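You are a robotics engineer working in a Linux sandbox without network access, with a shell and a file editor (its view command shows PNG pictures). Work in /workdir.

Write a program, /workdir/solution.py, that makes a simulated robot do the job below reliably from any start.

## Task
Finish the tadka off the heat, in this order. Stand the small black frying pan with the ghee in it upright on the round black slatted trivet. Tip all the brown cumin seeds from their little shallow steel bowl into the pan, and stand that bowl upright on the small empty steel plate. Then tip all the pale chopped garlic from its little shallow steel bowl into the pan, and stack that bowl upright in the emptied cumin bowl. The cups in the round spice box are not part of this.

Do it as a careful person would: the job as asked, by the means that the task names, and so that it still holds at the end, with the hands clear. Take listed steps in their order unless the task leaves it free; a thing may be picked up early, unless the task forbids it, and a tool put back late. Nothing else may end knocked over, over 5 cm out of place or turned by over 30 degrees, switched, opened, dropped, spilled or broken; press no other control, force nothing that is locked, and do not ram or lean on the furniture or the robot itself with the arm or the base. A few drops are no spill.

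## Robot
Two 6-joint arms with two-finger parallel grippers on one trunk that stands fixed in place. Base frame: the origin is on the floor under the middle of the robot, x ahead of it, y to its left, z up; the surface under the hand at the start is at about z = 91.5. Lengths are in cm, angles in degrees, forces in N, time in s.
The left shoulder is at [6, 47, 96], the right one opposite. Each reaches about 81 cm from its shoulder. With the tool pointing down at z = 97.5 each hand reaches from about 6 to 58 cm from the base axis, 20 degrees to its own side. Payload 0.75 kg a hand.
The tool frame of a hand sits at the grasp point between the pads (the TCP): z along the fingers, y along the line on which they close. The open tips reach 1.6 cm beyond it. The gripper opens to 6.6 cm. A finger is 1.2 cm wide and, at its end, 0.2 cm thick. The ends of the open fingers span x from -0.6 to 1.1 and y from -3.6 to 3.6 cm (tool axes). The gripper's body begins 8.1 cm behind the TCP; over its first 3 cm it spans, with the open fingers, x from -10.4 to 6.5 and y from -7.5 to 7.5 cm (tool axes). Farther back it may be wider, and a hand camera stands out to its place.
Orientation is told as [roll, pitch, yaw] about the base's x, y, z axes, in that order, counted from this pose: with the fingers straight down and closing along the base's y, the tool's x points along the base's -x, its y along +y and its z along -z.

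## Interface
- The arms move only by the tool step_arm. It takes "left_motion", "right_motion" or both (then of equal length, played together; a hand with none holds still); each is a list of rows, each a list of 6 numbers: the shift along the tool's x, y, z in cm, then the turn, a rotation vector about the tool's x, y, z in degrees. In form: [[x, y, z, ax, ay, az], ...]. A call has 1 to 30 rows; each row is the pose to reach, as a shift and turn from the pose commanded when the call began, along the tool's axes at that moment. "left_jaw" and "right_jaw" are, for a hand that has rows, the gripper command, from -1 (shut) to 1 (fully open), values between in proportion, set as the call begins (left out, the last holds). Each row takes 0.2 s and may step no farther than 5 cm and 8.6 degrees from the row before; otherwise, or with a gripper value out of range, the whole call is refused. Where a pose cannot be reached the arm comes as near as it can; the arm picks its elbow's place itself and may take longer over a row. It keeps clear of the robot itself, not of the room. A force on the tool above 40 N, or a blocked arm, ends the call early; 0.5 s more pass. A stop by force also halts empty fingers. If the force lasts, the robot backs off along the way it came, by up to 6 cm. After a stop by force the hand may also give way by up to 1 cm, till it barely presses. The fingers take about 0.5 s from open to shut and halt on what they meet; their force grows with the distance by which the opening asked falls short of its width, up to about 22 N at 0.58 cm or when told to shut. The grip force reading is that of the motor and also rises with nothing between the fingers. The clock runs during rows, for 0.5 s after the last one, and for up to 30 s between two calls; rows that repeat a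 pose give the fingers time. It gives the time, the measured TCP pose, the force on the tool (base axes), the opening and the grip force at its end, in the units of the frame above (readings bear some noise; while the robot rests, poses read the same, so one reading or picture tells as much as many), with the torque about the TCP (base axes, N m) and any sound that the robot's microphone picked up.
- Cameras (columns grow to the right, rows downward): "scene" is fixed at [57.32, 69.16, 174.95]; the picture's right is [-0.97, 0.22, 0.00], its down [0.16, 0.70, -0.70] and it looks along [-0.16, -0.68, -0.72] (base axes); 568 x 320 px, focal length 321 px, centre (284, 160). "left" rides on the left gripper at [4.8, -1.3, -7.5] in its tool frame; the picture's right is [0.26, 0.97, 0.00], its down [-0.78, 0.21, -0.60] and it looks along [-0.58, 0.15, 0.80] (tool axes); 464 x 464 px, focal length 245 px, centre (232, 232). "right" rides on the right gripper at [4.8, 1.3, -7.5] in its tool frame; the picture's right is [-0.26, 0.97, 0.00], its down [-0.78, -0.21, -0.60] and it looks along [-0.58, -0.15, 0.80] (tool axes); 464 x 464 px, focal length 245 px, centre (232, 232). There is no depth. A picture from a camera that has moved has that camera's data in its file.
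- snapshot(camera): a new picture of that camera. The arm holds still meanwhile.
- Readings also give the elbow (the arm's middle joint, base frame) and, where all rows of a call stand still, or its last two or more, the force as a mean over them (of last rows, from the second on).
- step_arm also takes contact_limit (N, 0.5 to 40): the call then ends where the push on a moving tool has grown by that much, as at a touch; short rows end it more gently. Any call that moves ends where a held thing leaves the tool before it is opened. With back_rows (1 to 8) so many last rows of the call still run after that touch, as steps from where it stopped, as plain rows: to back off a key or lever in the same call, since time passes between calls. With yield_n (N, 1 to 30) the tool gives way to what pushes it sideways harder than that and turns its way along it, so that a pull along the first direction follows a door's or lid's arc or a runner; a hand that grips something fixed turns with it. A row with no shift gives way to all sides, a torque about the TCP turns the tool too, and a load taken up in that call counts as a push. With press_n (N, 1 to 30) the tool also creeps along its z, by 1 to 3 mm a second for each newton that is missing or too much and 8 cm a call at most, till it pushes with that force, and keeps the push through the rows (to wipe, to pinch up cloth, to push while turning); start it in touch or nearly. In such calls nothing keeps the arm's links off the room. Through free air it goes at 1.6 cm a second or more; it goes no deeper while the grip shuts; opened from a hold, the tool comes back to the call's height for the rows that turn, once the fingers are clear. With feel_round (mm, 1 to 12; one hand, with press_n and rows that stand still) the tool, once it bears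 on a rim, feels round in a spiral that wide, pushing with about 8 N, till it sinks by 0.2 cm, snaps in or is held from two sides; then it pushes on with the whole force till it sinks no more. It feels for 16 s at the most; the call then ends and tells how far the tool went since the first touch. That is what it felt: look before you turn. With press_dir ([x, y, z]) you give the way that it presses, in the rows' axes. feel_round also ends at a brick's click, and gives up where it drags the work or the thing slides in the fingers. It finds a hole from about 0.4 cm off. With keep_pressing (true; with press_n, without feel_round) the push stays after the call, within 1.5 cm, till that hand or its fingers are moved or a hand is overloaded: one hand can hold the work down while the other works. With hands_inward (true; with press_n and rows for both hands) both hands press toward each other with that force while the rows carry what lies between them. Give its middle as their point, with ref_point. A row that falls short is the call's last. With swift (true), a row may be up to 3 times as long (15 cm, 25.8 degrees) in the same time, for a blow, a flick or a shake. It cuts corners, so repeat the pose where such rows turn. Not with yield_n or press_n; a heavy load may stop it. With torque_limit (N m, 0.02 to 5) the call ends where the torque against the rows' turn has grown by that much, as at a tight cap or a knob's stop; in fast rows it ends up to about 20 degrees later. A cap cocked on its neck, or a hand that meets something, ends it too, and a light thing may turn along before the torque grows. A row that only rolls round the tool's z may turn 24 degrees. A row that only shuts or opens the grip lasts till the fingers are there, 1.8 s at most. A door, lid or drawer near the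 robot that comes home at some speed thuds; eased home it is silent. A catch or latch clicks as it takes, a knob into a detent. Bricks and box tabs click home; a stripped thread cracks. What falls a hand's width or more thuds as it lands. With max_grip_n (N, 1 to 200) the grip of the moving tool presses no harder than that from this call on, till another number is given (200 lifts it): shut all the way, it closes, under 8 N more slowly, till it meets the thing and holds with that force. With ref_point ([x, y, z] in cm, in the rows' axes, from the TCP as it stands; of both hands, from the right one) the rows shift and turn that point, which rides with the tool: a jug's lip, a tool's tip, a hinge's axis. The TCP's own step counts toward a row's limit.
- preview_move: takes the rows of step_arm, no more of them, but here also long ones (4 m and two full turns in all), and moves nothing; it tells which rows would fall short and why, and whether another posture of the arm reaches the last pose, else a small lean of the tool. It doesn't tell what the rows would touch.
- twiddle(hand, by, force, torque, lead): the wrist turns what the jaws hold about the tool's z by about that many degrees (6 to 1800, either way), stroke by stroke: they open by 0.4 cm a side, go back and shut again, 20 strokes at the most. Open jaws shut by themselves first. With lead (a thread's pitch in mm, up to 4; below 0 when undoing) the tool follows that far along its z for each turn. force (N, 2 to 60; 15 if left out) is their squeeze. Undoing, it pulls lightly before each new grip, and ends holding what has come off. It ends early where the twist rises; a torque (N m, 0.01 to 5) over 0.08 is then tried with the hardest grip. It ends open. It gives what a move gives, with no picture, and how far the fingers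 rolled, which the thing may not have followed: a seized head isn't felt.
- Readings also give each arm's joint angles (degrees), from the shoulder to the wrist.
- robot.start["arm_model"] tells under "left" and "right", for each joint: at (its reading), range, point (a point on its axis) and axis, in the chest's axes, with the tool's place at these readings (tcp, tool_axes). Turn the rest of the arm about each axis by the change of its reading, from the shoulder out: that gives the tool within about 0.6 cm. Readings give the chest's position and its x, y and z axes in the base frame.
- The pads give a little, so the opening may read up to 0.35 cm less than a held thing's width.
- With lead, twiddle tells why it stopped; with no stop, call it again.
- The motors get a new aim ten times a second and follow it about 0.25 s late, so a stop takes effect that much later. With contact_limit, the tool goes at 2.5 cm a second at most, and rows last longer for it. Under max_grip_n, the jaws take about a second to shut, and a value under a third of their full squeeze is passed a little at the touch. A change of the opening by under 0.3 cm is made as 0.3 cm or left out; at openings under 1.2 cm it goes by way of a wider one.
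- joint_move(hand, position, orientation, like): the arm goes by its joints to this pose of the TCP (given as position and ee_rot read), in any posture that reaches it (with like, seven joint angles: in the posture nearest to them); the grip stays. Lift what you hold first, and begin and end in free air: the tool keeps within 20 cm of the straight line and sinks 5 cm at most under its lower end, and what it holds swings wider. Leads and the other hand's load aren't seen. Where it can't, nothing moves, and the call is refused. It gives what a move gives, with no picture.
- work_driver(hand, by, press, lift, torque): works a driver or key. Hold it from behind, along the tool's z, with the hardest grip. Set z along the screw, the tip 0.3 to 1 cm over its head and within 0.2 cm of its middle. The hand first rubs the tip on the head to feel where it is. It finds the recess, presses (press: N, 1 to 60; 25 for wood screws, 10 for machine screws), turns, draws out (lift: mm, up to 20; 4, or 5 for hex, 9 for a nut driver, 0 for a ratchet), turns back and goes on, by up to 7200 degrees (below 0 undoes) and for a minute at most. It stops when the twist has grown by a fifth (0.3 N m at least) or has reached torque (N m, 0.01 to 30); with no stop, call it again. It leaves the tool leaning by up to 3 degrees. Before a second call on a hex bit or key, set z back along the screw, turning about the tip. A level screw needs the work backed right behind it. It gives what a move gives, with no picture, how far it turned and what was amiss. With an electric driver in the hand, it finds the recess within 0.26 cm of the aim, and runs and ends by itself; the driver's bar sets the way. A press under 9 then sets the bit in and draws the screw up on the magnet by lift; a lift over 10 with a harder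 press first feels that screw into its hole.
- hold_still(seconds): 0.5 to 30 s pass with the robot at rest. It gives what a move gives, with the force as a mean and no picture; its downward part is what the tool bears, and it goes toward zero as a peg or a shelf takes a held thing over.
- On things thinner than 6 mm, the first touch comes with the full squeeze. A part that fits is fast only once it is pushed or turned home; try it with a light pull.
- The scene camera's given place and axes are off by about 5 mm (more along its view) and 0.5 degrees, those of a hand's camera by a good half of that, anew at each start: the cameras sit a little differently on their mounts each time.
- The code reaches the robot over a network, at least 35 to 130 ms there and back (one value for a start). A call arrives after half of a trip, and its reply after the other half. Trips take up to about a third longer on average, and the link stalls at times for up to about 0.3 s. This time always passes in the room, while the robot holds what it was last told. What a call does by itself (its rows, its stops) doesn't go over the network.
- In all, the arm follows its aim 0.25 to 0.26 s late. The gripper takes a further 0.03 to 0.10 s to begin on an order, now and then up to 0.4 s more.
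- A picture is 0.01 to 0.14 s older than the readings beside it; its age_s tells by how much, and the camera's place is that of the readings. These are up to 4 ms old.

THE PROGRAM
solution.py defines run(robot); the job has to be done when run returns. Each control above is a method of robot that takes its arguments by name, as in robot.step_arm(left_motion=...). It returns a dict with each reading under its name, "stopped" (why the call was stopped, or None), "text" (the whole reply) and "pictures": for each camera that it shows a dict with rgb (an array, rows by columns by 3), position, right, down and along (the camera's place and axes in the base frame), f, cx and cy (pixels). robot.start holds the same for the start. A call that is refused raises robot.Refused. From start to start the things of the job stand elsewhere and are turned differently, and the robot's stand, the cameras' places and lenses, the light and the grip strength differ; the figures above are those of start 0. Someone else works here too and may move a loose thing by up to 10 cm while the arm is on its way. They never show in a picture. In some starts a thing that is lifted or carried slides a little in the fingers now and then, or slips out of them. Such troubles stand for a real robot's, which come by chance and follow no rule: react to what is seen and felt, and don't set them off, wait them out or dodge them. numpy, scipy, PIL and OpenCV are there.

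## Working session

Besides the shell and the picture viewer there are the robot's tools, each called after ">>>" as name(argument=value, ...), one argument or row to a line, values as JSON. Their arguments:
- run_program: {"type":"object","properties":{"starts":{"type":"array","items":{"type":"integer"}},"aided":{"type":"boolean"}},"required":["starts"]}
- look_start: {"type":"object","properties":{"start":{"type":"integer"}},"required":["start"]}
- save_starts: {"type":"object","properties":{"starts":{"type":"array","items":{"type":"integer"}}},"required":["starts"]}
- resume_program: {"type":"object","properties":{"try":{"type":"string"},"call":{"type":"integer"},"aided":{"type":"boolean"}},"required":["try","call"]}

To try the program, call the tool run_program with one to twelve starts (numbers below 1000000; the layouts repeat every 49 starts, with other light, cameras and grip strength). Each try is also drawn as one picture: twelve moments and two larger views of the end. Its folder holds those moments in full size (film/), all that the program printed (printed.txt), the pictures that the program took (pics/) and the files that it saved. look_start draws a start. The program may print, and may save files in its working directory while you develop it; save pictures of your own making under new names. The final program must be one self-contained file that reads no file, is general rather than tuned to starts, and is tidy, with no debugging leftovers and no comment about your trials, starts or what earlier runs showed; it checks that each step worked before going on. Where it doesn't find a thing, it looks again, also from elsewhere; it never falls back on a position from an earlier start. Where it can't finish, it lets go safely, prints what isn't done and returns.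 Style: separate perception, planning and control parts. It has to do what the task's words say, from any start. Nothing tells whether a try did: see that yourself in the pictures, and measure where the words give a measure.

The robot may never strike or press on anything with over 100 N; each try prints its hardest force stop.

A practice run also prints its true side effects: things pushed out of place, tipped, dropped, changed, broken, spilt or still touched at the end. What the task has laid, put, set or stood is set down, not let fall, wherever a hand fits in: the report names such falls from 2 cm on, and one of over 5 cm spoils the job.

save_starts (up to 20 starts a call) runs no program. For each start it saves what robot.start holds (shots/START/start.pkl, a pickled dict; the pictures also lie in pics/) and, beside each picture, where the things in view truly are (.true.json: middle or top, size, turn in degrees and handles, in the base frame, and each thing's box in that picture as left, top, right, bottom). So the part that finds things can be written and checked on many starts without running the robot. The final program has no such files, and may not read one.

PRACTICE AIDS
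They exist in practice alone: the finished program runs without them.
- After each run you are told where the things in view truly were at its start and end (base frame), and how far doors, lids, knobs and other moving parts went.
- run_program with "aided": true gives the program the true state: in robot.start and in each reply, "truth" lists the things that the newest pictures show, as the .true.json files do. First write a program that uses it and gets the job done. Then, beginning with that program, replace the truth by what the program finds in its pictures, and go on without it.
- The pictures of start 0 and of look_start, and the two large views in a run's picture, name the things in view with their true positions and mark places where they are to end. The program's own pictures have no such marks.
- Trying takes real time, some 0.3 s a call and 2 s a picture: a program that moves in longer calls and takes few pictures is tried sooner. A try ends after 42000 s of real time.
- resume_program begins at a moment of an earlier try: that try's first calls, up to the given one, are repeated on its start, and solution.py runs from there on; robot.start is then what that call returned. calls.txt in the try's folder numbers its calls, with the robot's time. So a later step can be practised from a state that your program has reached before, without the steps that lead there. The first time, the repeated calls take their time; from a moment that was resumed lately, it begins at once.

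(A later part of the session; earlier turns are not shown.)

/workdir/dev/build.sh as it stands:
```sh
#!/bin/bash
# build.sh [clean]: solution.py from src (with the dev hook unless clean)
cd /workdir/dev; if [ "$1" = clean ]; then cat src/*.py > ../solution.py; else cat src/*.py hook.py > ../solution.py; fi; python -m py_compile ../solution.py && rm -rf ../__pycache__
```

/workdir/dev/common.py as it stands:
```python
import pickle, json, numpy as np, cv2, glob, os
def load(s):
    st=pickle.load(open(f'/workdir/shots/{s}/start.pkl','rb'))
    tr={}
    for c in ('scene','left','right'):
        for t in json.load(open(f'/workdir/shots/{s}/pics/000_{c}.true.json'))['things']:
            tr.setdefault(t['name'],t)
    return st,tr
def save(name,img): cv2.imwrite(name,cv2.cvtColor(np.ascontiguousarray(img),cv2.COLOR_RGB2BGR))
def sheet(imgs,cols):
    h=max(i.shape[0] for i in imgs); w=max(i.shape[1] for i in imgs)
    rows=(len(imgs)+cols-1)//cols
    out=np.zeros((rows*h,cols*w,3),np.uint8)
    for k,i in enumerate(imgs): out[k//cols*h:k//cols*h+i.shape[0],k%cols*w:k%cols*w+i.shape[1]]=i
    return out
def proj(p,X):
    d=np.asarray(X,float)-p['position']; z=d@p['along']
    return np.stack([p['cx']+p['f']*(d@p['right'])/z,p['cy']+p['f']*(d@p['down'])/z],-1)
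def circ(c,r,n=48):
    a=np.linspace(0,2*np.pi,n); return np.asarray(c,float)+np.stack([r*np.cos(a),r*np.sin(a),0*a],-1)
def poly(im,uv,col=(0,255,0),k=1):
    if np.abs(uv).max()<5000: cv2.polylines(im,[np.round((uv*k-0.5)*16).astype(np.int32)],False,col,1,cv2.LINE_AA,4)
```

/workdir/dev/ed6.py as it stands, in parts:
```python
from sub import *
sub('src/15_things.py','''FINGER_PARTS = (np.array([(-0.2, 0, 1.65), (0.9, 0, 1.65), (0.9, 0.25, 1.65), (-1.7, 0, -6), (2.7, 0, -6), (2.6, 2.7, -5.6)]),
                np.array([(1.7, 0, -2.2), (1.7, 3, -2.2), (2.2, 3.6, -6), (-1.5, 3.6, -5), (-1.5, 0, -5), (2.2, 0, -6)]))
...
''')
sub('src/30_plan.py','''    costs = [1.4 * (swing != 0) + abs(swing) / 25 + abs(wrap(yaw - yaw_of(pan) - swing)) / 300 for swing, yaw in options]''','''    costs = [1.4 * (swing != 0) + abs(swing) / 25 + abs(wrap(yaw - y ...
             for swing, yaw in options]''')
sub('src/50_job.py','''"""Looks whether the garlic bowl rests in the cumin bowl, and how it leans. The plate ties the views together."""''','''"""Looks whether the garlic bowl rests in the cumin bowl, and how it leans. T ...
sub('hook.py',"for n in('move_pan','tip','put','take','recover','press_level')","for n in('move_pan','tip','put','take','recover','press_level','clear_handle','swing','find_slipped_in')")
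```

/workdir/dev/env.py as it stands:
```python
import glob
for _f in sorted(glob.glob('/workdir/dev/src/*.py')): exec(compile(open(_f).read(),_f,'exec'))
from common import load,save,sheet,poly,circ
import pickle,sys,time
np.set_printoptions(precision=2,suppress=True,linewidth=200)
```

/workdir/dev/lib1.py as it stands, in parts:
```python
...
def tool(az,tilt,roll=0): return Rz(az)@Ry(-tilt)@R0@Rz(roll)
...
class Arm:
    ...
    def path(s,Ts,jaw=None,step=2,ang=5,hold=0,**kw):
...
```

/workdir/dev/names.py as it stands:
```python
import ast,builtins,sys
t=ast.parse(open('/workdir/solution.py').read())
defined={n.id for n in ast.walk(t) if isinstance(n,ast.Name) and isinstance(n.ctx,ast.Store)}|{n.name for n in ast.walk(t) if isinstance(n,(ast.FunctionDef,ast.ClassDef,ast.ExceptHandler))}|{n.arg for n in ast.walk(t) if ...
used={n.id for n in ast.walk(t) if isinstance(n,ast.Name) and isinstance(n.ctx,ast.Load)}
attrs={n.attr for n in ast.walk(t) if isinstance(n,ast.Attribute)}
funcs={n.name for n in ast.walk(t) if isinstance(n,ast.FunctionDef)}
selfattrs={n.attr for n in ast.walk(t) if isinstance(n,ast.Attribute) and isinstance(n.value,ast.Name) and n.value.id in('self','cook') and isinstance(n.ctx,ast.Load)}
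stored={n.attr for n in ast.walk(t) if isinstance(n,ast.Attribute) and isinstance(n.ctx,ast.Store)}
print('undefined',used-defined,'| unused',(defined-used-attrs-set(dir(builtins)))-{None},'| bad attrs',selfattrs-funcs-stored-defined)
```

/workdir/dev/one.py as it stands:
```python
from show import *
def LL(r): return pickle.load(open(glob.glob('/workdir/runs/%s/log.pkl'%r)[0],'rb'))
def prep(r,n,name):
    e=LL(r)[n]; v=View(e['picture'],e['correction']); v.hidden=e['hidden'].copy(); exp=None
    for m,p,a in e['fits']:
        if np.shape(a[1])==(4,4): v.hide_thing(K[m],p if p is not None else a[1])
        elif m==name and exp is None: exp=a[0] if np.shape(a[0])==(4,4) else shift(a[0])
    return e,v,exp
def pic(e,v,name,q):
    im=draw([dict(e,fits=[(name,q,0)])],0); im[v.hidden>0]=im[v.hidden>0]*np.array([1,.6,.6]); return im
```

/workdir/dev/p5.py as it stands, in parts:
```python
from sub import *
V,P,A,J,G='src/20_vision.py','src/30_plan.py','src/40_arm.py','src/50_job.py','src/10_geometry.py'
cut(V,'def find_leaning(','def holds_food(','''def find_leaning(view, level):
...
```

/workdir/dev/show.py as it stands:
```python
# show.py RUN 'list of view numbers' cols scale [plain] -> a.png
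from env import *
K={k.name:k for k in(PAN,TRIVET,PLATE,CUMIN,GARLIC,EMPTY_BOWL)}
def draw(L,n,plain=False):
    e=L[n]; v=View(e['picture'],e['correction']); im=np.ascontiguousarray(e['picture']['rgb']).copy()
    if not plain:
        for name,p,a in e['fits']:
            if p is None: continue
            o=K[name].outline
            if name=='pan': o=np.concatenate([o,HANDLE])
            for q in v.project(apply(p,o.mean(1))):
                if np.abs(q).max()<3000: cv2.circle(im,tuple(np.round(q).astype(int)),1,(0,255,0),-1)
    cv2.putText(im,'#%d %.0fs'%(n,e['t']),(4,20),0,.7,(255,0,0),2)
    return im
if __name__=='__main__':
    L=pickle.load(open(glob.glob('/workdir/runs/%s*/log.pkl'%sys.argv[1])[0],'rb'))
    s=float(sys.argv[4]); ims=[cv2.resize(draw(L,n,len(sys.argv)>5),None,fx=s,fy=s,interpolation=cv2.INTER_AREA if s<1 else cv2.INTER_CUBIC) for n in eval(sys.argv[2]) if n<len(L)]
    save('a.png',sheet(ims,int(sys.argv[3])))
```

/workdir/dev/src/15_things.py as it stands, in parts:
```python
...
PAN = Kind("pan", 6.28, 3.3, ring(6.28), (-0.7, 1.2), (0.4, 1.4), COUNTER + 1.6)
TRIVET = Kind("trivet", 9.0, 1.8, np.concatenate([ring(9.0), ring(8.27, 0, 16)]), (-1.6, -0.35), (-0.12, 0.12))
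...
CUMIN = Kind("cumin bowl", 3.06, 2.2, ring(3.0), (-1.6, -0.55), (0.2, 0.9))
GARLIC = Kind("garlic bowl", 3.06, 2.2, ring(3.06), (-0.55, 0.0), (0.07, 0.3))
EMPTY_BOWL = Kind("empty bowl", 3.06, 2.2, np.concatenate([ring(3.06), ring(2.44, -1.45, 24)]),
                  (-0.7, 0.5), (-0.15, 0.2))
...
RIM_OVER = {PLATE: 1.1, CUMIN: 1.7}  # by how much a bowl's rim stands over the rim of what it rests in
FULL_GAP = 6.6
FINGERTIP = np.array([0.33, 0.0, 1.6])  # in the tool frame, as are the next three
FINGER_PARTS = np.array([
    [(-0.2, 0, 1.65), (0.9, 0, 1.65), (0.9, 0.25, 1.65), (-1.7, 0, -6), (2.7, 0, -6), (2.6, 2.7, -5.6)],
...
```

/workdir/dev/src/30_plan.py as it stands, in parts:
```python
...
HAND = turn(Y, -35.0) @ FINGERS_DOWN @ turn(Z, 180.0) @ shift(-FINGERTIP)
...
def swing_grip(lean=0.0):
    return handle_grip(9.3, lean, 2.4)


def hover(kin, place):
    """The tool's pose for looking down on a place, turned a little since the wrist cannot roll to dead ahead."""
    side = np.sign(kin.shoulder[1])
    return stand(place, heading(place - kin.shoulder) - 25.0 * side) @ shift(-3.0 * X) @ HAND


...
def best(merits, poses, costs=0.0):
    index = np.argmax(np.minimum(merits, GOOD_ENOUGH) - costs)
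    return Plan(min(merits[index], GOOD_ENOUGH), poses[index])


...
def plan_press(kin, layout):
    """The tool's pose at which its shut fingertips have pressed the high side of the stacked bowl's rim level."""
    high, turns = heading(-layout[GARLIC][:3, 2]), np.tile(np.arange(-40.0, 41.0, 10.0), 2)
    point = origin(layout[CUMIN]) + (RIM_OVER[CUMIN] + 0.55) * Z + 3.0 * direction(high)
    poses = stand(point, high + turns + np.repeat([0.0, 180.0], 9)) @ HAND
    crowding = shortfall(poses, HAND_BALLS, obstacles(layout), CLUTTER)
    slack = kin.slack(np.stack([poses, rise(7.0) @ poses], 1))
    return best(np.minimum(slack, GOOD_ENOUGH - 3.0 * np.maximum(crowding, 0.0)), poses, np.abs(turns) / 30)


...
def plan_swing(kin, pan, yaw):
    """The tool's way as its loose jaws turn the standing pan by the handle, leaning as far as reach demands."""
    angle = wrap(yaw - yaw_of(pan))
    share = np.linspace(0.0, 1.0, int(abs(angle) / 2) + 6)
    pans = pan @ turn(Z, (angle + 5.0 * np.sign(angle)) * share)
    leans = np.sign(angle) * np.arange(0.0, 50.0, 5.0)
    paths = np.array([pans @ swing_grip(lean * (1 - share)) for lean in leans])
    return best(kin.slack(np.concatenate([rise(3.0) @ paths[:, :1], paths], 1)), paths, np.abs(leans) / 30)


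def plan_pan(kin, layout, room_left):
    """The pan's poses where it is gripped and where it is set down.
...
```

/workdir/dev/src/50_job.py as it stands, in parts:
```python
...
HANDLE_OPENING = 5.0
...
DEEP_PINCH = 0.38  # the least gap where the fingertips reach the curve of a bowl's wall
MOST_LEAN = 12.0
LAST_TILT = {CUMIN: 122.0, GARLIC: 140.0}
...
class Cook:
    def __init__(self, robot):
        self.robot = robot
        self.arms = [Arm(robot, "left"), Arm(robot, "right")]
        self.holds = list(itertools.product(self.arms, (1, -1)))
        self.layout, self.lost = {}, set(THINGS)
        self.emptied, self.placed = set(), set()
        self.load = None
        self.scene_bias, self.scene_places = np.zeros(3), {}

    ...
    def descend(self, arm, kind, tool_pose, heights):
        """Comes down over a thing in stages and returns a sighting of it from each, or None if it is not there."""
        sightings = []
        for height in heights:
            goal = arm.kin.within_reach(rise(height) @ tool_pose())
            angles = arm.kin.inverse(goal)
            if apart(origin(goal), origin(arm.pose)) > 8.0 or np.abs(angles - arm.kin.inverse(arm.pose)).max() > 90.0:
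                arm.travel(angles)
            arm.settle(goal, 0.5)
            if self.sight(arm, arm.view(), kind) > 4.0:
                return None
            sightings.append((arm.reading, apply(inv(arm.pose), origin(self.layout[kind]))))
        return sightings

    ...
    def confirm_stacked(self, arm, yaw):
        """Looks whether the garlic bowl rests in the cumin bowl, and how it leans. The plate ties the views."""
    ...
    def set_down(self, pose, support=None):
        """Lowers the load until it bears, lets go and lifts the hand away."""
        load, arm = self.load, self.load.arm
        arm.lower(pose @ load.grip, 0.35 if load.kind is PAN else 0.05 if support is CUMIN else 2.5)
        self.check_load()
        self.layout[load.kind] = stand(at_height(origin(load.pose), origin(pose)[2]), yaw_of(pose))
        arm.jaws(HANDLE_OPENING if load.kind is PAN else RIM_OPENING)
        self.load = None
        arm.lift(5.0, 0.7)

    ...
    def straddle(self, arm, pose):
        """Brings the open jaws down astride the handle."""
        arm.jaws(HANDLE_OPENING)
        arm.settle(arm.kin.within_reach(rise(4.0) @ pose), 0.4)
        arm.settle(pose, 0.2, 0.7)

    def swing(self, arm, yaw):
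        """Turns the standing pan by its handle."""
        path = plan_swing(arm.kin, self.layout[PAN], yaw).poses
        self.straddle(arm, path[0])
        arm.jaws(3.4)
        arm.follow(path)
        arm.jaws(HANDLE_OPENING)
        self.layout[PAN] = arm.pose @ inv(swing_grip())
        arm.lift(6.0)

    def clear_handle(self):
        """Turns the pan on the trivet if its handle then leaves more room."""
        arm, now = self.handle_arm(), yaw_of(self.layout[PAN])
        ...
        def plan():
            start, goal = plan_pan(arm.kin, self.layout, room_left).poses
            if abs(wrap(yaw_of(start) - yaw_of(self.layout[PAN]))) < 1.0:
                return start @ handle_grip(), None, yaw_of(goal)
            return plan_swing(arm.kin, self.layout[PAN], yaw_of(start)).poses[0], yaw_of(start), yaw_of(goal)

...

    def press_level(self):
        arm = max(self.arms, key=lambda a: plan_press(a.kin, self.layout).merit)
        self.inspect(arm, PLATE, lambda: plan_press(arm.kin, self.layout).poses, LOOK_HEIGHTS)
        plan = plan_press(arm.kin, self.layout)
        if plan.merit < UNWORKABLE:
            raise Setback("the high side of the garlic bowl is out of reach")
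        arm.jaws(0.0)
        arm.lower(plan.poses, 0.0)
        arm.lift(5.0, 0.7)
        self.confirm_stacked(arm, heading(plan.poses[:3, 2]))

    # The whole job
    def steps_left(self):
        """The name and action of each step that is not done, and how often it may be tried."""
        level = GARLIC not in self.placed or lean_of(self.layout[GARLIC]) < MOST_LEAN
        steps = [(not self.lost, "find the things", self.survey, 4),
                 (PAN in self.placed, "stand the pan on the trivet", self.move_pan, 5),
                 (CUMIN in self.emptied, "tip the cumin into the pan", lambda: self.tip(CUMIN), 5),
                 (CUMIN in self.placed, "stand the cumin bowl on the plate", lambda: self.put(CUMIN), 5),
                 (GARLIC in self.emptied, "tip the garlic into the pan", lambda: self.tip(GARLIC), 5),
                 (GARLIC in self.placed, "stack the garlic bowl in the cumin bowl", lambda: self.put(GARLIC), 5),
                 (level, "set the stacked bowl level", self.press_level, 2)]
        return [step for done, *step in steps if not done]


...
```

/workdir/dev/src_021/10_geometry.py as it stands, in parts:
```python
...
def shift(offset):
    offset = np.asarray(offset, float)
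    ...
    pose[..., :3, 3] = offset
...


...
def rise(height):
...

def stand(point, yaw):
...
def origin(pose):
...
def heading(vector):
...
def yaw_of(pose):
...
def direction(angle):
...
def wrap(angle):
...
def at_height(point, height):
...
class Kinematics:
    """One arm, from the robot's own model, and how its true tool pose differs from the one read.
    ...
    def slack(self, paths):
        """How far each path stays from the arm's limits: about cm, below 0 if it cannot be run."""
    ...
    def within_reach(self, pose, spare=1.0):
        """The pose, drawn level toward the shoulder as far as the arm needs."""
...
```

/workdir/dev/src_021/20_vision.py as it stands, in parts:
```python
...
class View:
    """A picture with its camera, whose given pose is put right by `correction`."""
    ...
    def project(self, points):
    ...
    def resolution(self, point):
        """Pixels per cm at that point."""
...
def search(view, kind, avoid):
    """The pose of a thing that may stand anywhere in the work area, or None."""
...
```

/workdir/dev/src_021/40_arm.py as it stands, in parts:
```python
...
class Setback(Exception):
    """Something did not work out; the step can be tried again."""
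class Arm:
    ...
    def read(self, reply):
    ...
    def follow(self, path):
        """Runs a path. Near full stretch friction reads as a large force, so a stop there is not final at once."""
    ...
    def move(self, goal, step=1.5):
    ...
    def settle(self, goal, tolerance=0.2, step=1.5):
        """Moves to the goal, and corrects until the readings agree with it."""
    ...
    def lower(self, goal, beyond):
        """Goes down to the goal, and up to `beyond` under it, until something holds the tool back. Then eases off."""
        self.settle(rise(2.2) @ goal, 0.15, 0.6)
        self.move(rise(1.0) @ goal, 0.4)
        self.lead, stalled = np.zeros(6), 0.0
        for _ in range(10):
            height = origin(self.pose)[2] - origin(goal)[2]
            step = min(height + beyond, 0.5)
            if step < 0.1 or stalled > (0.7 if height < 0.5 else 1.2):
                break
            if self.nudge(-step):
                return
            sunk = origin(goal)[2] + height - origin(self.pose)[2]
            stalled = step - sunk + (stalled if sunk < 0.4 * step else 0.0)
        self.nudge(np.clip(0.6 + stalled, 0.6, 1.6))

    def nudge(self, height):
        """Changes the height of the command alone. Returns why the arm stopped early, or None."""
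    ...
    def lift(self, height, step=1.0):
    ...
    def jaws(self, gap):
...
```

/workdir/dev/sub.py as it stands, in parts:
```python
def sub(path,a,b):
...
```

```bash
cd /workdir; for s in 3 5 8 13 14 20 24 27 29 33 36 39; do echo "== $s" $(grep ends runs/021_start$s/dev.txt | sed -e 's/.* c \(\[[^]]*\]\).*/\1/' | uniq | tr -s ' ' | tail -4); done; grep -A12 press_level runs/021_start33/dev.txt | head -14 | cut -c1-150; cat dev/e3.py | head -60; cat runs/020*/dev.txt | cut -c1-150 | tail -40
```

```text
== 3 [ 44.9 -34.3 93.7] [ 30.2 -31.2 94.1] [ 30.4 -31.1 94.1]
== 5 [ 42.3 -39.1 93.7] [ 30.3 -25.1 94.1] [ 30.3 -25. 94.1]
== 8 [ 41.9 -35.8 93.7] [ 39.6 -21.9 94.1] [ 39.6 -22.1 94.1]
== 13 [ 50.2 -33.9 93.7] [ 44.8 -16.6 94.1] [ 44.9 -16.6 94.1]
== 14 [ 40.3 -35.8 93.7] [ 30.8 -10.5 94.1] [ 30.8 -10.6 94.1]
== 20 [ 39. -16. 93.7] [30.4 6.8 93.7] [42. -0.7 94.1] [42.2 -0.5 94.1]
== 24 [ 48.9 -25.4 93.7] [ 47.8 -10.9 94.1] [ 47.8 -11. 94.1]
== 27 [ 49.2 -30.4 93.7] [ 37.4 -14.4 94.1] [ 37.2 -14.2 94.1]
== 29 [ 54.9 -35.4 93.7] [ 43.5 -19.5 94.1] [ 43.7 -19.4 94.1]
== 33 [39.2 -1.7 93.7] [39.2 -1.5 93.7] [ 49.3 -10.8 94.1] [ 49.2 -10.8 94.1]
== 36 [ 48.9 -40. 93.7] [ 37.1 -17.7 94.1] [ 37. -17.7 94.1]
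== 39 [ 38.2 -21.8 93.7] [29.1 5.2 93.7] [40.6 -2.2 94.1]
 371 press_level
  371 inspect right plate  (14.0,9.5,5.0)
   sight #57 plate [ 48.9 -11.4  93.1]@0 moved 0.1 vis 85 true [ 49.   -11.2   93.05] yaw 163.0 tilt 0
   sight #58 plate [ 48.9 -11.4  92.9]@0 moved 0.0 vis 88 true [ 49.   -11.2   93.05] yaw 163.0 tilt 0
   sight #59 plate [ 49.  -11.4  93. ]@0 moved 0.1 vis 88 true [ 49.   -11.2   93.05] yaw 163.0 tilt 0
   hand_error [-0.2  0.1 -0.1] disagree 0.02
   = [ 49.  -11.4  93. ]@0 skew [-1.1 -0.1 -0.7] h -0.27 bias [ 0.15 -3.21]
  shut gap 0.0
  lowered to [-0.12 -0.1  -0.07]
  sight #60 plate [ 49.  -11.3  93. ]@0 moved 0.1 vis 73 true [ 49.   -11.2   93.05] yaw 163.0 tilt 0
  sight #61 plate [ 48.9 -11.6  93.1]@0 moved 0.2 vis 79 true [ 49.   -11.2   93.05] yaw 163.0 tilt 0
  sight #62 plate [ 49.2 -11.4  93. ]@0 moved 0.2 vis 85 true [ 49.   -11.2   93.05] yaw 163.0 tilt 0
  lean #62 18 to 40 off [0.08 0.17 1.65] match [1.26, 1.03, 0.99] true [ 49.2 -10.9  95.8] yaw -31.0 tilt 15
 397 press_level
def _run(r):
    prepare(r); c=Cook(r); l,a=c.arms
    a.mount=shift([-0.16,0.04,0.14]); a.kin.skew=turn(np.array([1.,3.6,-.2])); a.kin.height_error=-0.74
    b=np.array([-0.4,0.1,0])
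    c.layout={PAN:stand([27.3,0,96.6],29),TRIVET:shift([28.4,-2.3,93.3]),PLATE:shift(at_height(tplace(PLATE) if tplace(PLATE) is not None else [29.7,-21.5],PLATE.top)+b),CUMIN:shift(np.array([29.8,-21.5,94.1])+b),GARLIC:shift([30,-21.4,95.8]),HOB:shift([64,12.7,HOB.top])}
    c.lost=set(); c.emptied={CUMIN,GARLIC}; c.placed={PAN,CUMIN}
    yaw=yaw_of(a.pose@inv(a.bowl_grip)); say('yaw',yaw,origin(a.pose@inv(a.bowl_grip)),tsay(GARLIC),tsay(PLATE))
    a.jaws(RIM_OPENING); a.lift(5.0,0.7); say(tsay(GARLIC))
    c.confirm_stacked(a,yaw)
    say('believed lean',lean_of(c.layout[GARLIC]),short(c.layout[GARLIC]),short(c.layout[CUMIN]),tsay(CUMIN),TRUTH['garlic bowl'])
    for k in range(2):
        if lean_of(c.layout[GARLIC])<MOST_LEAN and k: break
        if lean_of(c.layout[GARLIC])<MOST_LEAN: c.layout[GARLIC]=shift(origin(c.layout[GARLIC]))@turn(Y,-22.)
        succeeds(c.press_level)
        say('believed lean',lean_of(c.layout[GARLIC]),short(c.layout[GARLIC]),short(c.layout[CUMIN]),tsay(CUMIN),tsay(GARLIC))
_nudge=Arm.nudge
def nudge(s,h):
    r=_nudge(s,h); say('nudge %.2f'%h,origin(s.pose@shift(FINGERTIP)),tsay(GARLIC),tsay(CUMIN)); return r
Arm.nudge=nudge
 yaw 84.63982051786434 [ 30.35 -21.42  95.78] true [ 30.  -21.4  95.8] yaw -24.0 tilt 4 true [ 29.7  -22.    93.05] yaw -172.0 tilt 0
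 true [ 28.9 -21.5  95.8] yaw -36.0 tilt 25
 sight #0 plate [ 28.9 -22.   93.9]@0 moved 0.4 vis 88 true [ 29.7  -22.    93.05] yaw -172.0 tilt 0
 lean #0 15 to -137 off [-1.01 -0.3  -0.51] match 1.10 true [ 28.9 -21.5  95.8] yaw -36.0 tilt 25
 believed lean 15.18698558799606 [ 28.  -21.8  95.3]@86 [ 28.1 -21.7  94.1]@0 true [ 28.6 -21.4  94.1] yaw 126.0 tilt 0 {'name': 'garlic bowl', 'centr
 379 press_level
  379 inspect right plate  (14.0,9.5,5.0)
   sight #1 plate [ 31.  -22.5  92.6]@0 moved 2.2 vis 71 true [ 29.7  -22.    93.05] yaw -172.0 tilt 0
   sight #2 plate [ 30.6 -22.5  92.8]@0 moved 0.4 vis 75 true [ 29.7  -22.    93.05] yaw -172.0 tilt 0
   sight #3 plate [ 30.5 -22.4  92.9]@0 moved 0.1 vis 75 true [ 29.7  -22.    93.05] yaw -172.0 tilt 0
   hand_error [ 1.3 -2.1  2. ] disagree 0.08
   = [ 30.  -22.3  93. ]@0 skew [2.3 1.5 1.8] h -0.53 bias [0. 0.]
  shut gap 0.0
  nudge -0.50 [ 31.43 -19.98  96.45] true [ 28.8 -21.4  95.8] yaw -35.0 tilt 4 true [ 28.6 -21.4  94.1] yaw 126.0 tilt 0
  nudge -0.50 [ 31.41 -20.05  95.93] true [ 29.  -21.2  96. ] yaw -35.0 tilt 5 true [ 28.8 -21.3  94.3] yaw 126.0 tilt 6
  nudge -0.13 [ 31.43 -20.03  95.8 ] true [ 29.1 -21.1  96.1] yaw -35.0 tilt 7 true [ 28.8 -21.2  94.4] yaw 126.0 tilt 8
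  nudge 0.60 [ 31.31 -20.17  95.67] true [ 29.4 -20.8  95.8] yaw -37.0 tilt 9 true [ 29.2 -20.9  94.1] yaw 127.0 tilt 0
  lowered to [-0.01 -0.11 -0.12]
  sight #4 plate [ 29.9 -22.5  93.5]@0 moved 0.2 vis 90 true [ 29.7  -22.    93.05] yaw -172.0 tilt 0
  lean #4 10 to 56 off [ 0.49  1.14 -1.87] match 0.88 true [ 29.4 -20.8  95.8] yaw -37.0 tilt 9
  !! the garlic bowl does not rest in the cumin bowl
 believed lean 15.18698558799606 [ 29.  -22.3  95.3]@86 [ 29.1 -22.2  94.1]@0 true [ 29.2 -20.9  94.1] yaw 127.0 tilt 0 true [ 29.4 -20.8  95.8] yaw -
 414 press_level
  414 inspect right plate  (14.0,9.5,5.0)
   sight #5 plate [ 29.9 -22.3  92.6]@0 moved 0.2 vis 81 true [ 29.7  -22.    93.05] yaw -172.0 tilt 0
   sight #6 plate [ 30.  -22.3  93. ]@0 moved 0.1 vis 75 true [ 29.7  -22.    93.05] yaw -172.0 tilt 0
   sight #7 plate [ 30.  -22.3  93. ]@0 moved 0.1 vis 77 true [ 29.7  -22.    93.05] yaw -172.0 tilt 0
   hand_error [-0.4  0.6 -0.3] disagree 0.03
   = [ 30.1 -22.3  93. ]@0 skew [1.9 2.1 1.5] h -0.45 bias [0. 0.]
  shut gap 0.0
  nudge -0.50 [ 31.41 -20.03  96.26] true [ 29.4 -20.8  95.8] yaw -37.0 tilt 9 true [ 29.2 -20.9  94.1] yaw 127.0 tilt 0
  nudge -0.47 [ 31.41 -20.    95.85] true [ 29.3 -20.9  95.8] yaw -36.0 tilt 8 true [ 29.2 -20.9  94.1] yaw 127.0 tilt 0
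  nudge 0.64 [ 31.25 -20.24  95.62] true [ 29.3 -20.9  95.8] yaw -36.0 tilt 8 true [ 29.2 -20.9  94.1] yaw 127.0 tilt 0
  lowered to [-0.19 -0.18 -0.16]
  sight #8 plate [ 30.1 -22.5  93.4]@0 moved 0.1 vis 90 true [ 29.7  -22.    93.05] yaw -172.0 tilt 0
  lean #8 9 to -161 off [ 0.3   0.84 -0.33] match 0.92 true [ 29.3 -20.9  95.8] yaw -36.0 tilt 8
 believed lean 9.019293556038638 [ 29.6 -21.3  95.5]@33 [ 29.7 -21.3  94.1]@0 true [ 29.2 -20.9  94.1] yaw 127.0 tilt 0 true [ 29.3 -20.9  95.8] yaw -
 left mount [0. 0. 0.]
 right mount [-0.16  0.04  0.14]
```

```bash
cd /workdir/dev; cat > t1.py <<'E'
from one import *
for s in (13,14,24,29,33):
    L=LL('021_start%d'%s); st,_=load(s)
    txt=open('/workdir/runs/021_start%d/dev.txt'%s).read().split('\n')
    import re
    ns=[int(re.search(r'#(\d+)',l).group(1)) for l in txt if 'lean #' in l]; ls=[l for l in txt if 'lean #' in l]
    for n,l in zip(ns[:-1],ls):
        e=L[n+3]; lean,to=map(float,re.search(r'#\d+ (\S+) to (\S+)',l).groups())
        print(s,e['side'],'high',wrap(to+180),'hand',heading(e['tool'][:3,2]).round(),'rel',wrap(heading(e['tool'][:3,2])-to-180).round())
E
python t1.py
```

```text
13 right high 136.0 hand 135.0 rel -1.0
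13 right high 132.0 hand 132.0 rel -0.0
14 left high 96.0 hand -83.0 rel -179.0
14 left high 98.0 hand -82.0 rel 180.0
24 right high -164.0 hand 16.0 rel -180.0
24 right high -153.0 hand 26.0 rel 179.0
29 right high 67.0 hand 67.0 rel -0.0
29 right high 81.0 hand 80.0 rel -1.0
33 right high -137.0 hand 54.0 rel -169.0
33 right high -140.0 hand 50.0 rel -170.0
```

```bash
cd /workdir/dev; cat > t2.py <<'E'
from one import *
import re
run=sys.argv[1]; A=[];B=[]
for d in sorted(glob.glob('/workdir/runs/%s_start*'%run),key=lambda d:int(d.split('start')[1])):
    L=pickle.load(open(d+'/log.pkl','rb')); txt=open(d+'/dev.txt').read().split('\n'); s=d.split('start')[1]
    def crop(n,p,lab):
        e=L[n]; v=View(e['picture'],e['correction']); c=v.project(p); r=int(4.2*v.resolution(p)); im=np.pad(e['picture']['rgb'],((300,300),(300,300),(0,0)))
        x,y=(c+300).astype(int); im=cv2.resize(im[y-r:y+r,x-r:x+r],(210,210),interpolation=cv2.INTER_CUBIC); cv2.putText(im,lab,(3,16),0,.6,(255,0,0),2); return im
    i=[k for k,l in enumerate(txt) if ' tip garlic' in l]
    if i:
        l=[l for l in txt[:i[0]] if re.search(r'sight #\d+ cumin',l)][-1]; n=int(re.search(r'#(\d+)',l).group(1))
        A.append(crop(n,origin([f[1] for f in L[n]['fits'] if f[0]=='empty bowl'][0]),s+' c'))
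    ls=[l for l in txt if 'lean #' in l and 'None' not in l]
    if ls:
        n=int(re.search(r'#(\d+)',ls[-1]).group(1))-2
        B.append(crop(n,origin([f[1] for f in L[n]['fits'] if f[0]=='garlic bowl'][0]),s+' g'))
save('a.png',sheet(A+B,6))
E
python t2.py 021; cat > t3.py <<'E'
from env import *
for n in range(40):
    st,tr=load(n); k=Kinematics(st['arm_model']['left'],np.array(st['chest position']))
    t=tr['small frying pan']; pan=stand(at_height(np.array(t['centre'])-6.65*direction(t['yaw']),PAN.top),t['yaw'])
    lay={PAN:pan,TRIVET:shift(at_height(tr['trivet']['centre'],TRIVET.top))}
    yaws=heading(k.shoulder-origin(lay[TRIVET]))+np.arange(-100,101,10.)
    p=plan_pan(k,lay,{y:2.5 for y in yaws}); sw=wrap(yaw_of(p.poses[0])-yaw_of(pan))
    ps=plan_swing(k,pan,yaw_of(p.poses[0])) if abs(sw)>1 else None
    print(n,origin(pan)[:2].round(),'m%.1f sw%.0f'%(p.merit,sw),'' if ps is None else 'lean%.0f m%.1f'%(np.degrees(np.arcsin(ps.poses[0][2,1])),ps.merit),end=' | ' if n%2==0 else '\n')
E
python t3.py
```

```text
0 [68. 13.] m2.5 sw24 lean-30 m2.5 | 1 [63. 13.] m1.0 sw0 
2 [68. 13.] m2.5 sw24 lean-30 m2.5 | 3 [63.  8.] m2.5 sw12 lean-20 m2.5
4 [68. 13.] m2.5 sw24 lean-30 m2.5 | 5 [63.  8.] m2.5 sw12 lean-15 m2.4
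6 [63.  8.] m2.5 sw12 lean-15 m2.4 | 7 [68. 18.] m2.5 sw20 lean-25 m2.5
8 [68. 13.] m2.5 sw24 lean-30 m2.5 | 9 [63. 18.] m2.0 sw0 
10 [73. 18.] m2.5 sw40 lean-45 m2.5 | 11 [63.  8.] m2.5 sw12 lean-20 m2.5
12 [68. 13.] m2.5 sw24 lean-30 m2.5 | 13 [68. 13.] m2.5 sw24 lean-30 m2.5
14 [63. 18.] m2.0 sw0  | 15 [63. 13.] m0.9 sw0 
16 [63. 18.] m2.0 sw0  | 17 [68. 13.] m2.5 sw24 lean-30 m2.5
18 [63. 18.] m2.0 sw0  | 19 [73. 18.] m2.5 sw40 lean-45 m2.5
20 [63. 28.] m2.5 sw0  | 21 [63.  8.] m2.5 sw12 lean-15 m2.4
22 [68. 13.] m2.5 sw24 lean-30 m2.5 | 23 [63. 18.] m2.0 sw0 
24 [73. 18.] m2.5 sw40 lean-45 m2.5 | 25 [63. 18.] m2.0 sw0 
26 [68. 13.] m2.5 sw24 lean-30 m2.5 | 27 [68. 13.] m2.5 sw24 lean-30 m2.5
28 [68. 13.] m2.5 sw24 lean-30 m2.5 | 29 [73. 18.] m2.5 sw40 lean-45 m2.5
30 [63.  8.] m2.5 sw12 lean-20 m2.5 | 31 [68. 13.] m2.5 sw24 lean-30 m2.5
32 [68. 13.] m2.5 sw24 lean-30 m2.5 | 33 [73. 18.] m2.5 sw40 lean-45 m2.5
34 [63. 13.] m2.5 sw8 lean-10 m2.4 | 35 [68. 13.] m2.5 sw24 lean-30 m2.5
36 [68. 13.] m2.5 sw24 lean-30 m2.5 | 37 [63. 18.] m2.0 sw0 
38 [63.  8.] m2.5 sw12 lean-15 m2.4 | 39 [63. 28.] m2.5 sw0 
```

View /workdir/dev/a.png

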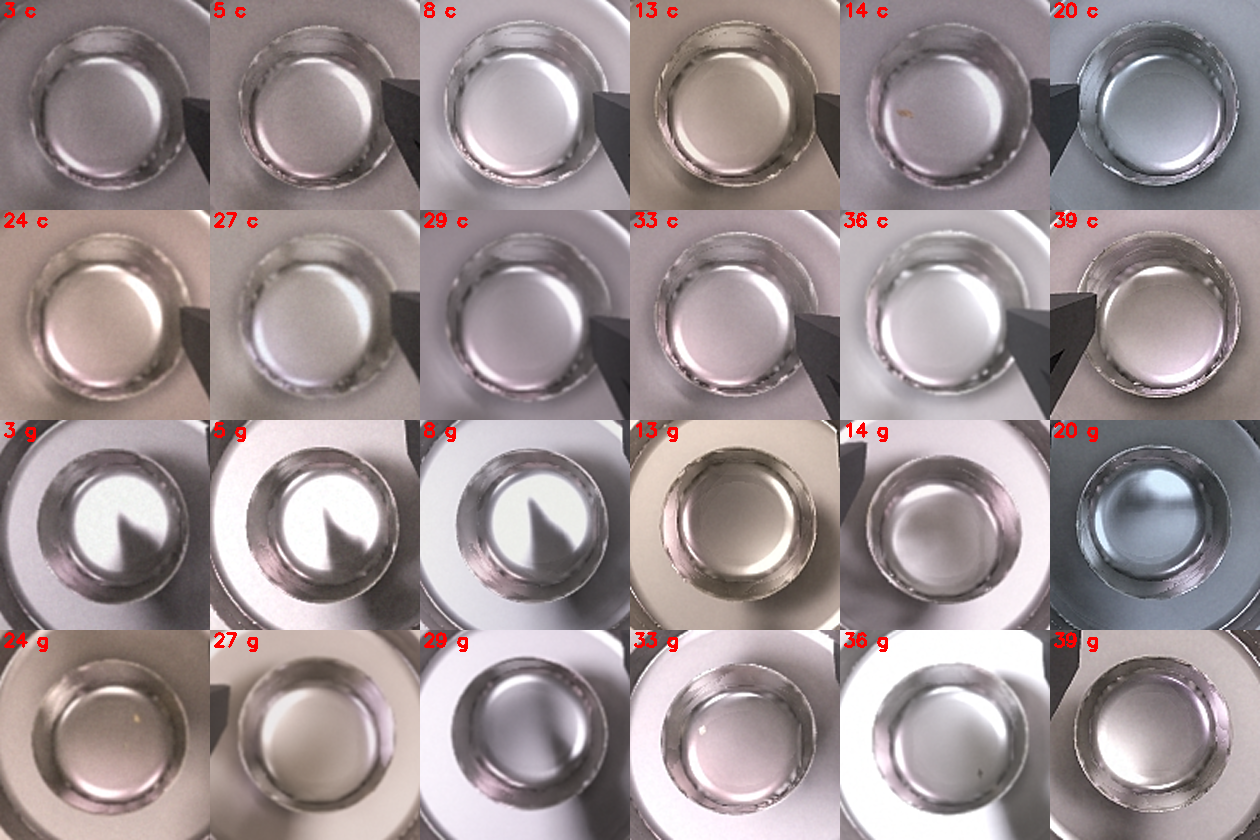

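```bash
cd /workdir/dev; cat > ed.py <<'E'
from sub import *
sub('src/15_things.py','''FINGERTIP = np.array([0.33, 0.0, 1.6])  # in the tool frame, as are the next three
''','''FINGERTIP = np.array([0.33, 0.0, 1.6])  # in the tool frame, as are the next four
FINGER_HEEL = np.array([0.0, 0.0, 1.6])  # by the corner of the fingertip that is lowest when the hand leans
''')
sub('src/30_plan.py','''def hover(kin, place):''','''def drawn_back(tool, distance):
    """The tool's pose raised in the plane of its pads, so that it slides off what lies between them."""
    up = Z - tool[..., 2, 1, None] * tool[..., :3, 1]
    return shift(distance * up / norm(up, axis=-1, keepdims=True)) @ tool


def hover(kin, place):''')
sub('src/30_plan.py','''    return best(kin.slack(np.concatenate([rise(3.0) @ paths[:, :1], paths], 1)), paths, np.abs(leans) / 30)''',
'''    slack = kin.slack(np.concatenate([drawn_back(paths[:, :1], 3.0), paths], 1))
    return best(slack, paths, np.abs(leans) / 15)''')
sub('src/30_plan.py','''    point = origin(layout[CUMIN]) + (RIM_OVER[CUMIN] + 0.55) * Z + 3.0 * direction(high)
    poses = stand(point, high + turns + np.repeat([0.0, 180.0], 9)) @ HAND
''','''    point = origin(layout[CUMIN]) + RIM_OVER[CUMIN] * Z + (GARLIC.radius - 0.2) * direction(high)
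    poses = stand(point, high + turns + np.repeat([0.0, 180.0], 9)) @ HAND @ shift(FINGERTIP - FINGER_HEEL)
''')
sub('src/40_arm.py','''        self.nudge(np.clip(0.6 + stalled, 0.6, 1.6))''','''        if stalled > 0.25:
            self.nudge(min(0.6 + stalled, 1.6))''')
sub('src/50_job.py','''            goal = arm.kin.within_reach(rise(height) @ tool_pose())
''','''            goal = drawn_back(tool_pose(), height) if kind is PAN else rise(height) @ tool_pose()
            goal = arm.kin.within_reach(goal)
''')
sub('src/50_job.py','''        arm.settle(arm.kin.within_reach(rise(4.0) @ pose), 0.4)
        arm.settle(pose, 0.2, 0.7)
''','''        arm.settle(arm.kin.within_reach(drawn_back(pose, 4.0)), 0.3)
        for _ in range(2):
            arm.move(pose, 0.7)
            if origin(arm.pose)[2] < origin(pose)[2] + 1.2:
                return arm.settle(pose, 0.2, 0.7)
        raise Setback("a finger has come down on the pan's handle")
''')
sub('src/50_job.py','''        self.straddle(arm, path[0])
        arm.jaws(3.4)
        arm.follow(path)
        arm.jaws(HANDLE_OPENING)
        self.layout[PAN] = arm.pose @ inv(swing_grip())
        arm.lift(6.0)
''','''        try:
            self.straddle(arm, path[0])
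            arm.jaws(3.4)
            arm.follow(path)
            self.layout[PAN] = arm.pose @ inv(swing_grip())
        finally:
            arm.jaws(HANDLE_OPENING)
            arm.move(arm.kin.within_reach(drawn_back(arm.pose, 6.0)), 1.0)
''')
sub('src/50_job.py','0.35 if load.kind is PAN else 0.05 if support is CUMIN else 2.5','0.35 if load.kind is PAN else 0.2 if support is CUMIN else 2.5')
sub('src/50_job.py','MOST_LEAN = 12.0','MOST_LEAN = 10.0')
sub('src/50_job.py','''        self.load = None
        self.scene_bias''','''        self.load, self.press_depth = None, 0.0
        self.scene_bias''')
sub('src/50_job.py','''    def press_level(self):
        arm = ''','''    def press_level(self):
        """Presses the high side of the stacked bowl down. The lean that is left tells how deep to go next time."""
        low_side = direction(heading(self.layout[GARLIC][:3, 2]))
        arm = ''')
sub('src/50_job.py','''        arm.lower(plan.poses, 0.0)
        arm.lift(5.0, 0.7)
        self.confirm_stacked(arm, heading(plan.poses[:3, 2]))
''','''        arm.lower(plan.poses, self.press_depth)
        arm.lift(5.0, 0.7)
        self.confirm_stacked(arm, heading(plan.poses[:3, 2]))
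        self.press_depth += np.clip(GARLIC.radius * self.layout[GARLIC][:3, 2] @ low_side, -0.3, 0.3)
''')
sub('src/50_job.py','self.press_level, 2)','self.press_level, 3)')
E
python ed.py; python t3.py | tr '|' '\n' | awk '{print $2,$3,$4,$5,$6,$7,$8}' | sort | uniq -c; grep -A22 "inspect left pan" ../runs/021_start33/dev.txt | head -24 | cut -c1-140
```

```text
      1 [63. 13.] m0.9 sw0   
      1 [63. 13.] m1.0 sw0   
      1 [63. 13.] m2.5 sw8 lean-10 m2.5 
      7 [63. 18.] m2.0 sw0   
      2 [63. 28.] m2.5 sw0   
      7 [63. 8.] m2.5 sw12 lean-15 m2.5 
     15 [68. 13.] m2.5 sw24 lean-25 m2.5 
      1 [68. 18.] m2.5 sw20 lean-20 m2.5 
      5 [73. 18.] m2.5 sw40 lean-40 m2.5 
  13 inspect left pan  (14.0,9.5,5.0)
   sight #6 pan [74.5 18.5 96.7]@99 moved 1.2 vis 92 true [72.9  17.69 96.4 ] yaw 96.0 tilt 0
   sight #7 pan [74.3 18.1 96.1]@99 moved 0.4 vis 75 true [72.9  17.69 96.4 ] yaw 96.0 tilt 0
   sight #8 pan [73.7 17.9 96.8]@99 moved 0.6 vis 50 true [72.9  17.69 96.4 ] yaw 96.0 tilt 0
   hand_error [-6.1  5.1 -0.8] disagree 0.10
   = [72.4 17.8 96.4]@99 skew [-5.9  1.4 -2.5] h 0.74 bias [-0.19 -2.7 ]
  22 swing left 131.0
  37 inspect left pan  (14.0,9.5,5.0)
   sight #9 pan [73.6 16.6 97.4]@132 moved 1.9 vis 83 true [73.68 18.48 96.4 ] yaw 136.0 tilt 0
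   sight #10 pan [73.6 16.9 95.8]@132 moved 0.3 vis 81 true [73.68 18.48 96.4 ] yaw 136.0 tilt 0
   sight #11 pan [73.7 17.5 96.3]@132 moved 0.6 vis 65 true [73.68 18.48 96.4 ] yaw 136.0 tilt 0
   hand_error [ 4.3 -4.   0.6] disagree 0.03
   = [73.9 18.1 96.3]@132 skew [-1.6 -2.6 -1.8] h 0.91 bias [-0.19 -2.7 ]
  shut gap 1.81
  match 1.72  grip #12 [-0.01 -0.26 -1.65] [ -1.  -12.5  -0.1] gap 1.81 at [74.29 18.23 98.51] tilt 13 true [ 73.95  18.56 100.4 ] yaw 132.0
  . l [43.7 18.2 99.2] err [0.   0.11 1.59] slack 3.0  None
  62 aim_at trivet [[2.0, 2.0, 1.3], [12.0, 12.0, 1.3]]
   match 1.66   grip #13 [ 0.07 -0.26 -1.63] [ -1.  -12.5  -0.1] gap 1.81 at [ 48.72  11.9  100.73] tilt 0 true [ 48.7   11.69 101.4 ] yaw 1
   = [48.2 12.1 93.3]@0 True
  62 set_down [48.2 12.1 96.6]@127
   lowered to [-0.14  0.07 -0.53]
   release true [48.2  11.59 96.3 ] yaw 127.0 tilt 8
   ends p [48.4  11.29 96.5 ] yaw 127.0 tilt 0 c [ 43.9 -27.9  93.7] yaw 123.0 tilt 0 g [51.2 28.7 93.7] yaw -24.0 tilt 0
  sight #14 pan [48.4 10.9 96.8]@126 moved 1.3 vis 98 true [48.4  11.29 96.5 ] yaw 127.0 tilt 0
```

```bash
cd /workdir/dev; grep -E "moved ([3-9]|[1-9][0-9])\." ../runs/021_*/dev.txt | cut -c9-150; python names.py; (python mock.py 'range(0,40)' 0 > m0.txt &) ; python mock.py 'range(0,40)' 1 > m1.txt; sleep 5; for f in m0 m1; do echo $f $(grep -c ' ok ' $f.txt); grep -v -E '^[0-9]+ ok [0-9]+s +$' $f.txt | cut -c1-170 | grep -E "FAIL|touch|bump|limit|jump|reach|Not" | head -12; done
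```

```text
undefined set() | unused {'_', 'time', '__getattr__'} | bad attrs set()
m0 40
m1 40
7 ok 318s 69 (moved cumin bowl); 78 (moved plate); 97 (slip cumin bowl); 104 touch cumin bowl -0.2 cumin bowl is not in hand|
9 ok 316s 0 (moved garlic bowl); 7 (moved trivet) garlic bowl is out of left hand's reach|
17 ok 288s 1 (moved garlic bowl); 71 (moved cumin bowl); 194 (slip garlic bowl); 201 touch garlic bowl -0.0 garlic bowl is not in hand|
19 ok 460s 2 (moved garlic bowl); 7 (moved plate); 207 (slip cumin bowl); 213 touch cumin bowl -0.2; 214 touch plate -0.1 cumin bowl is not in hand|garlic bowl is out of 
25 ok 431s 1 (moved garlic bowl); 3 (moved trivet); 113 (slip cumin bowl) cumin bowl is not in hand|garlic bowl is out of left hand's reach|
38 ok 321s 5 (moved trivet); 10 (moved plate); 121 (slip cumin bowl); 127 touch cumin bowl -0.1; 128 touch plate -0.0 cumin bowl is not in hand|
```

```bash
cd /workdir/dev; ./build.sh; rm -rf src_022; cp -r src src_022; python -c "import ast;ast.parse(open('../solution.py').read())"; awk 'length>120' src/*.py
```

```text
(no output)
```

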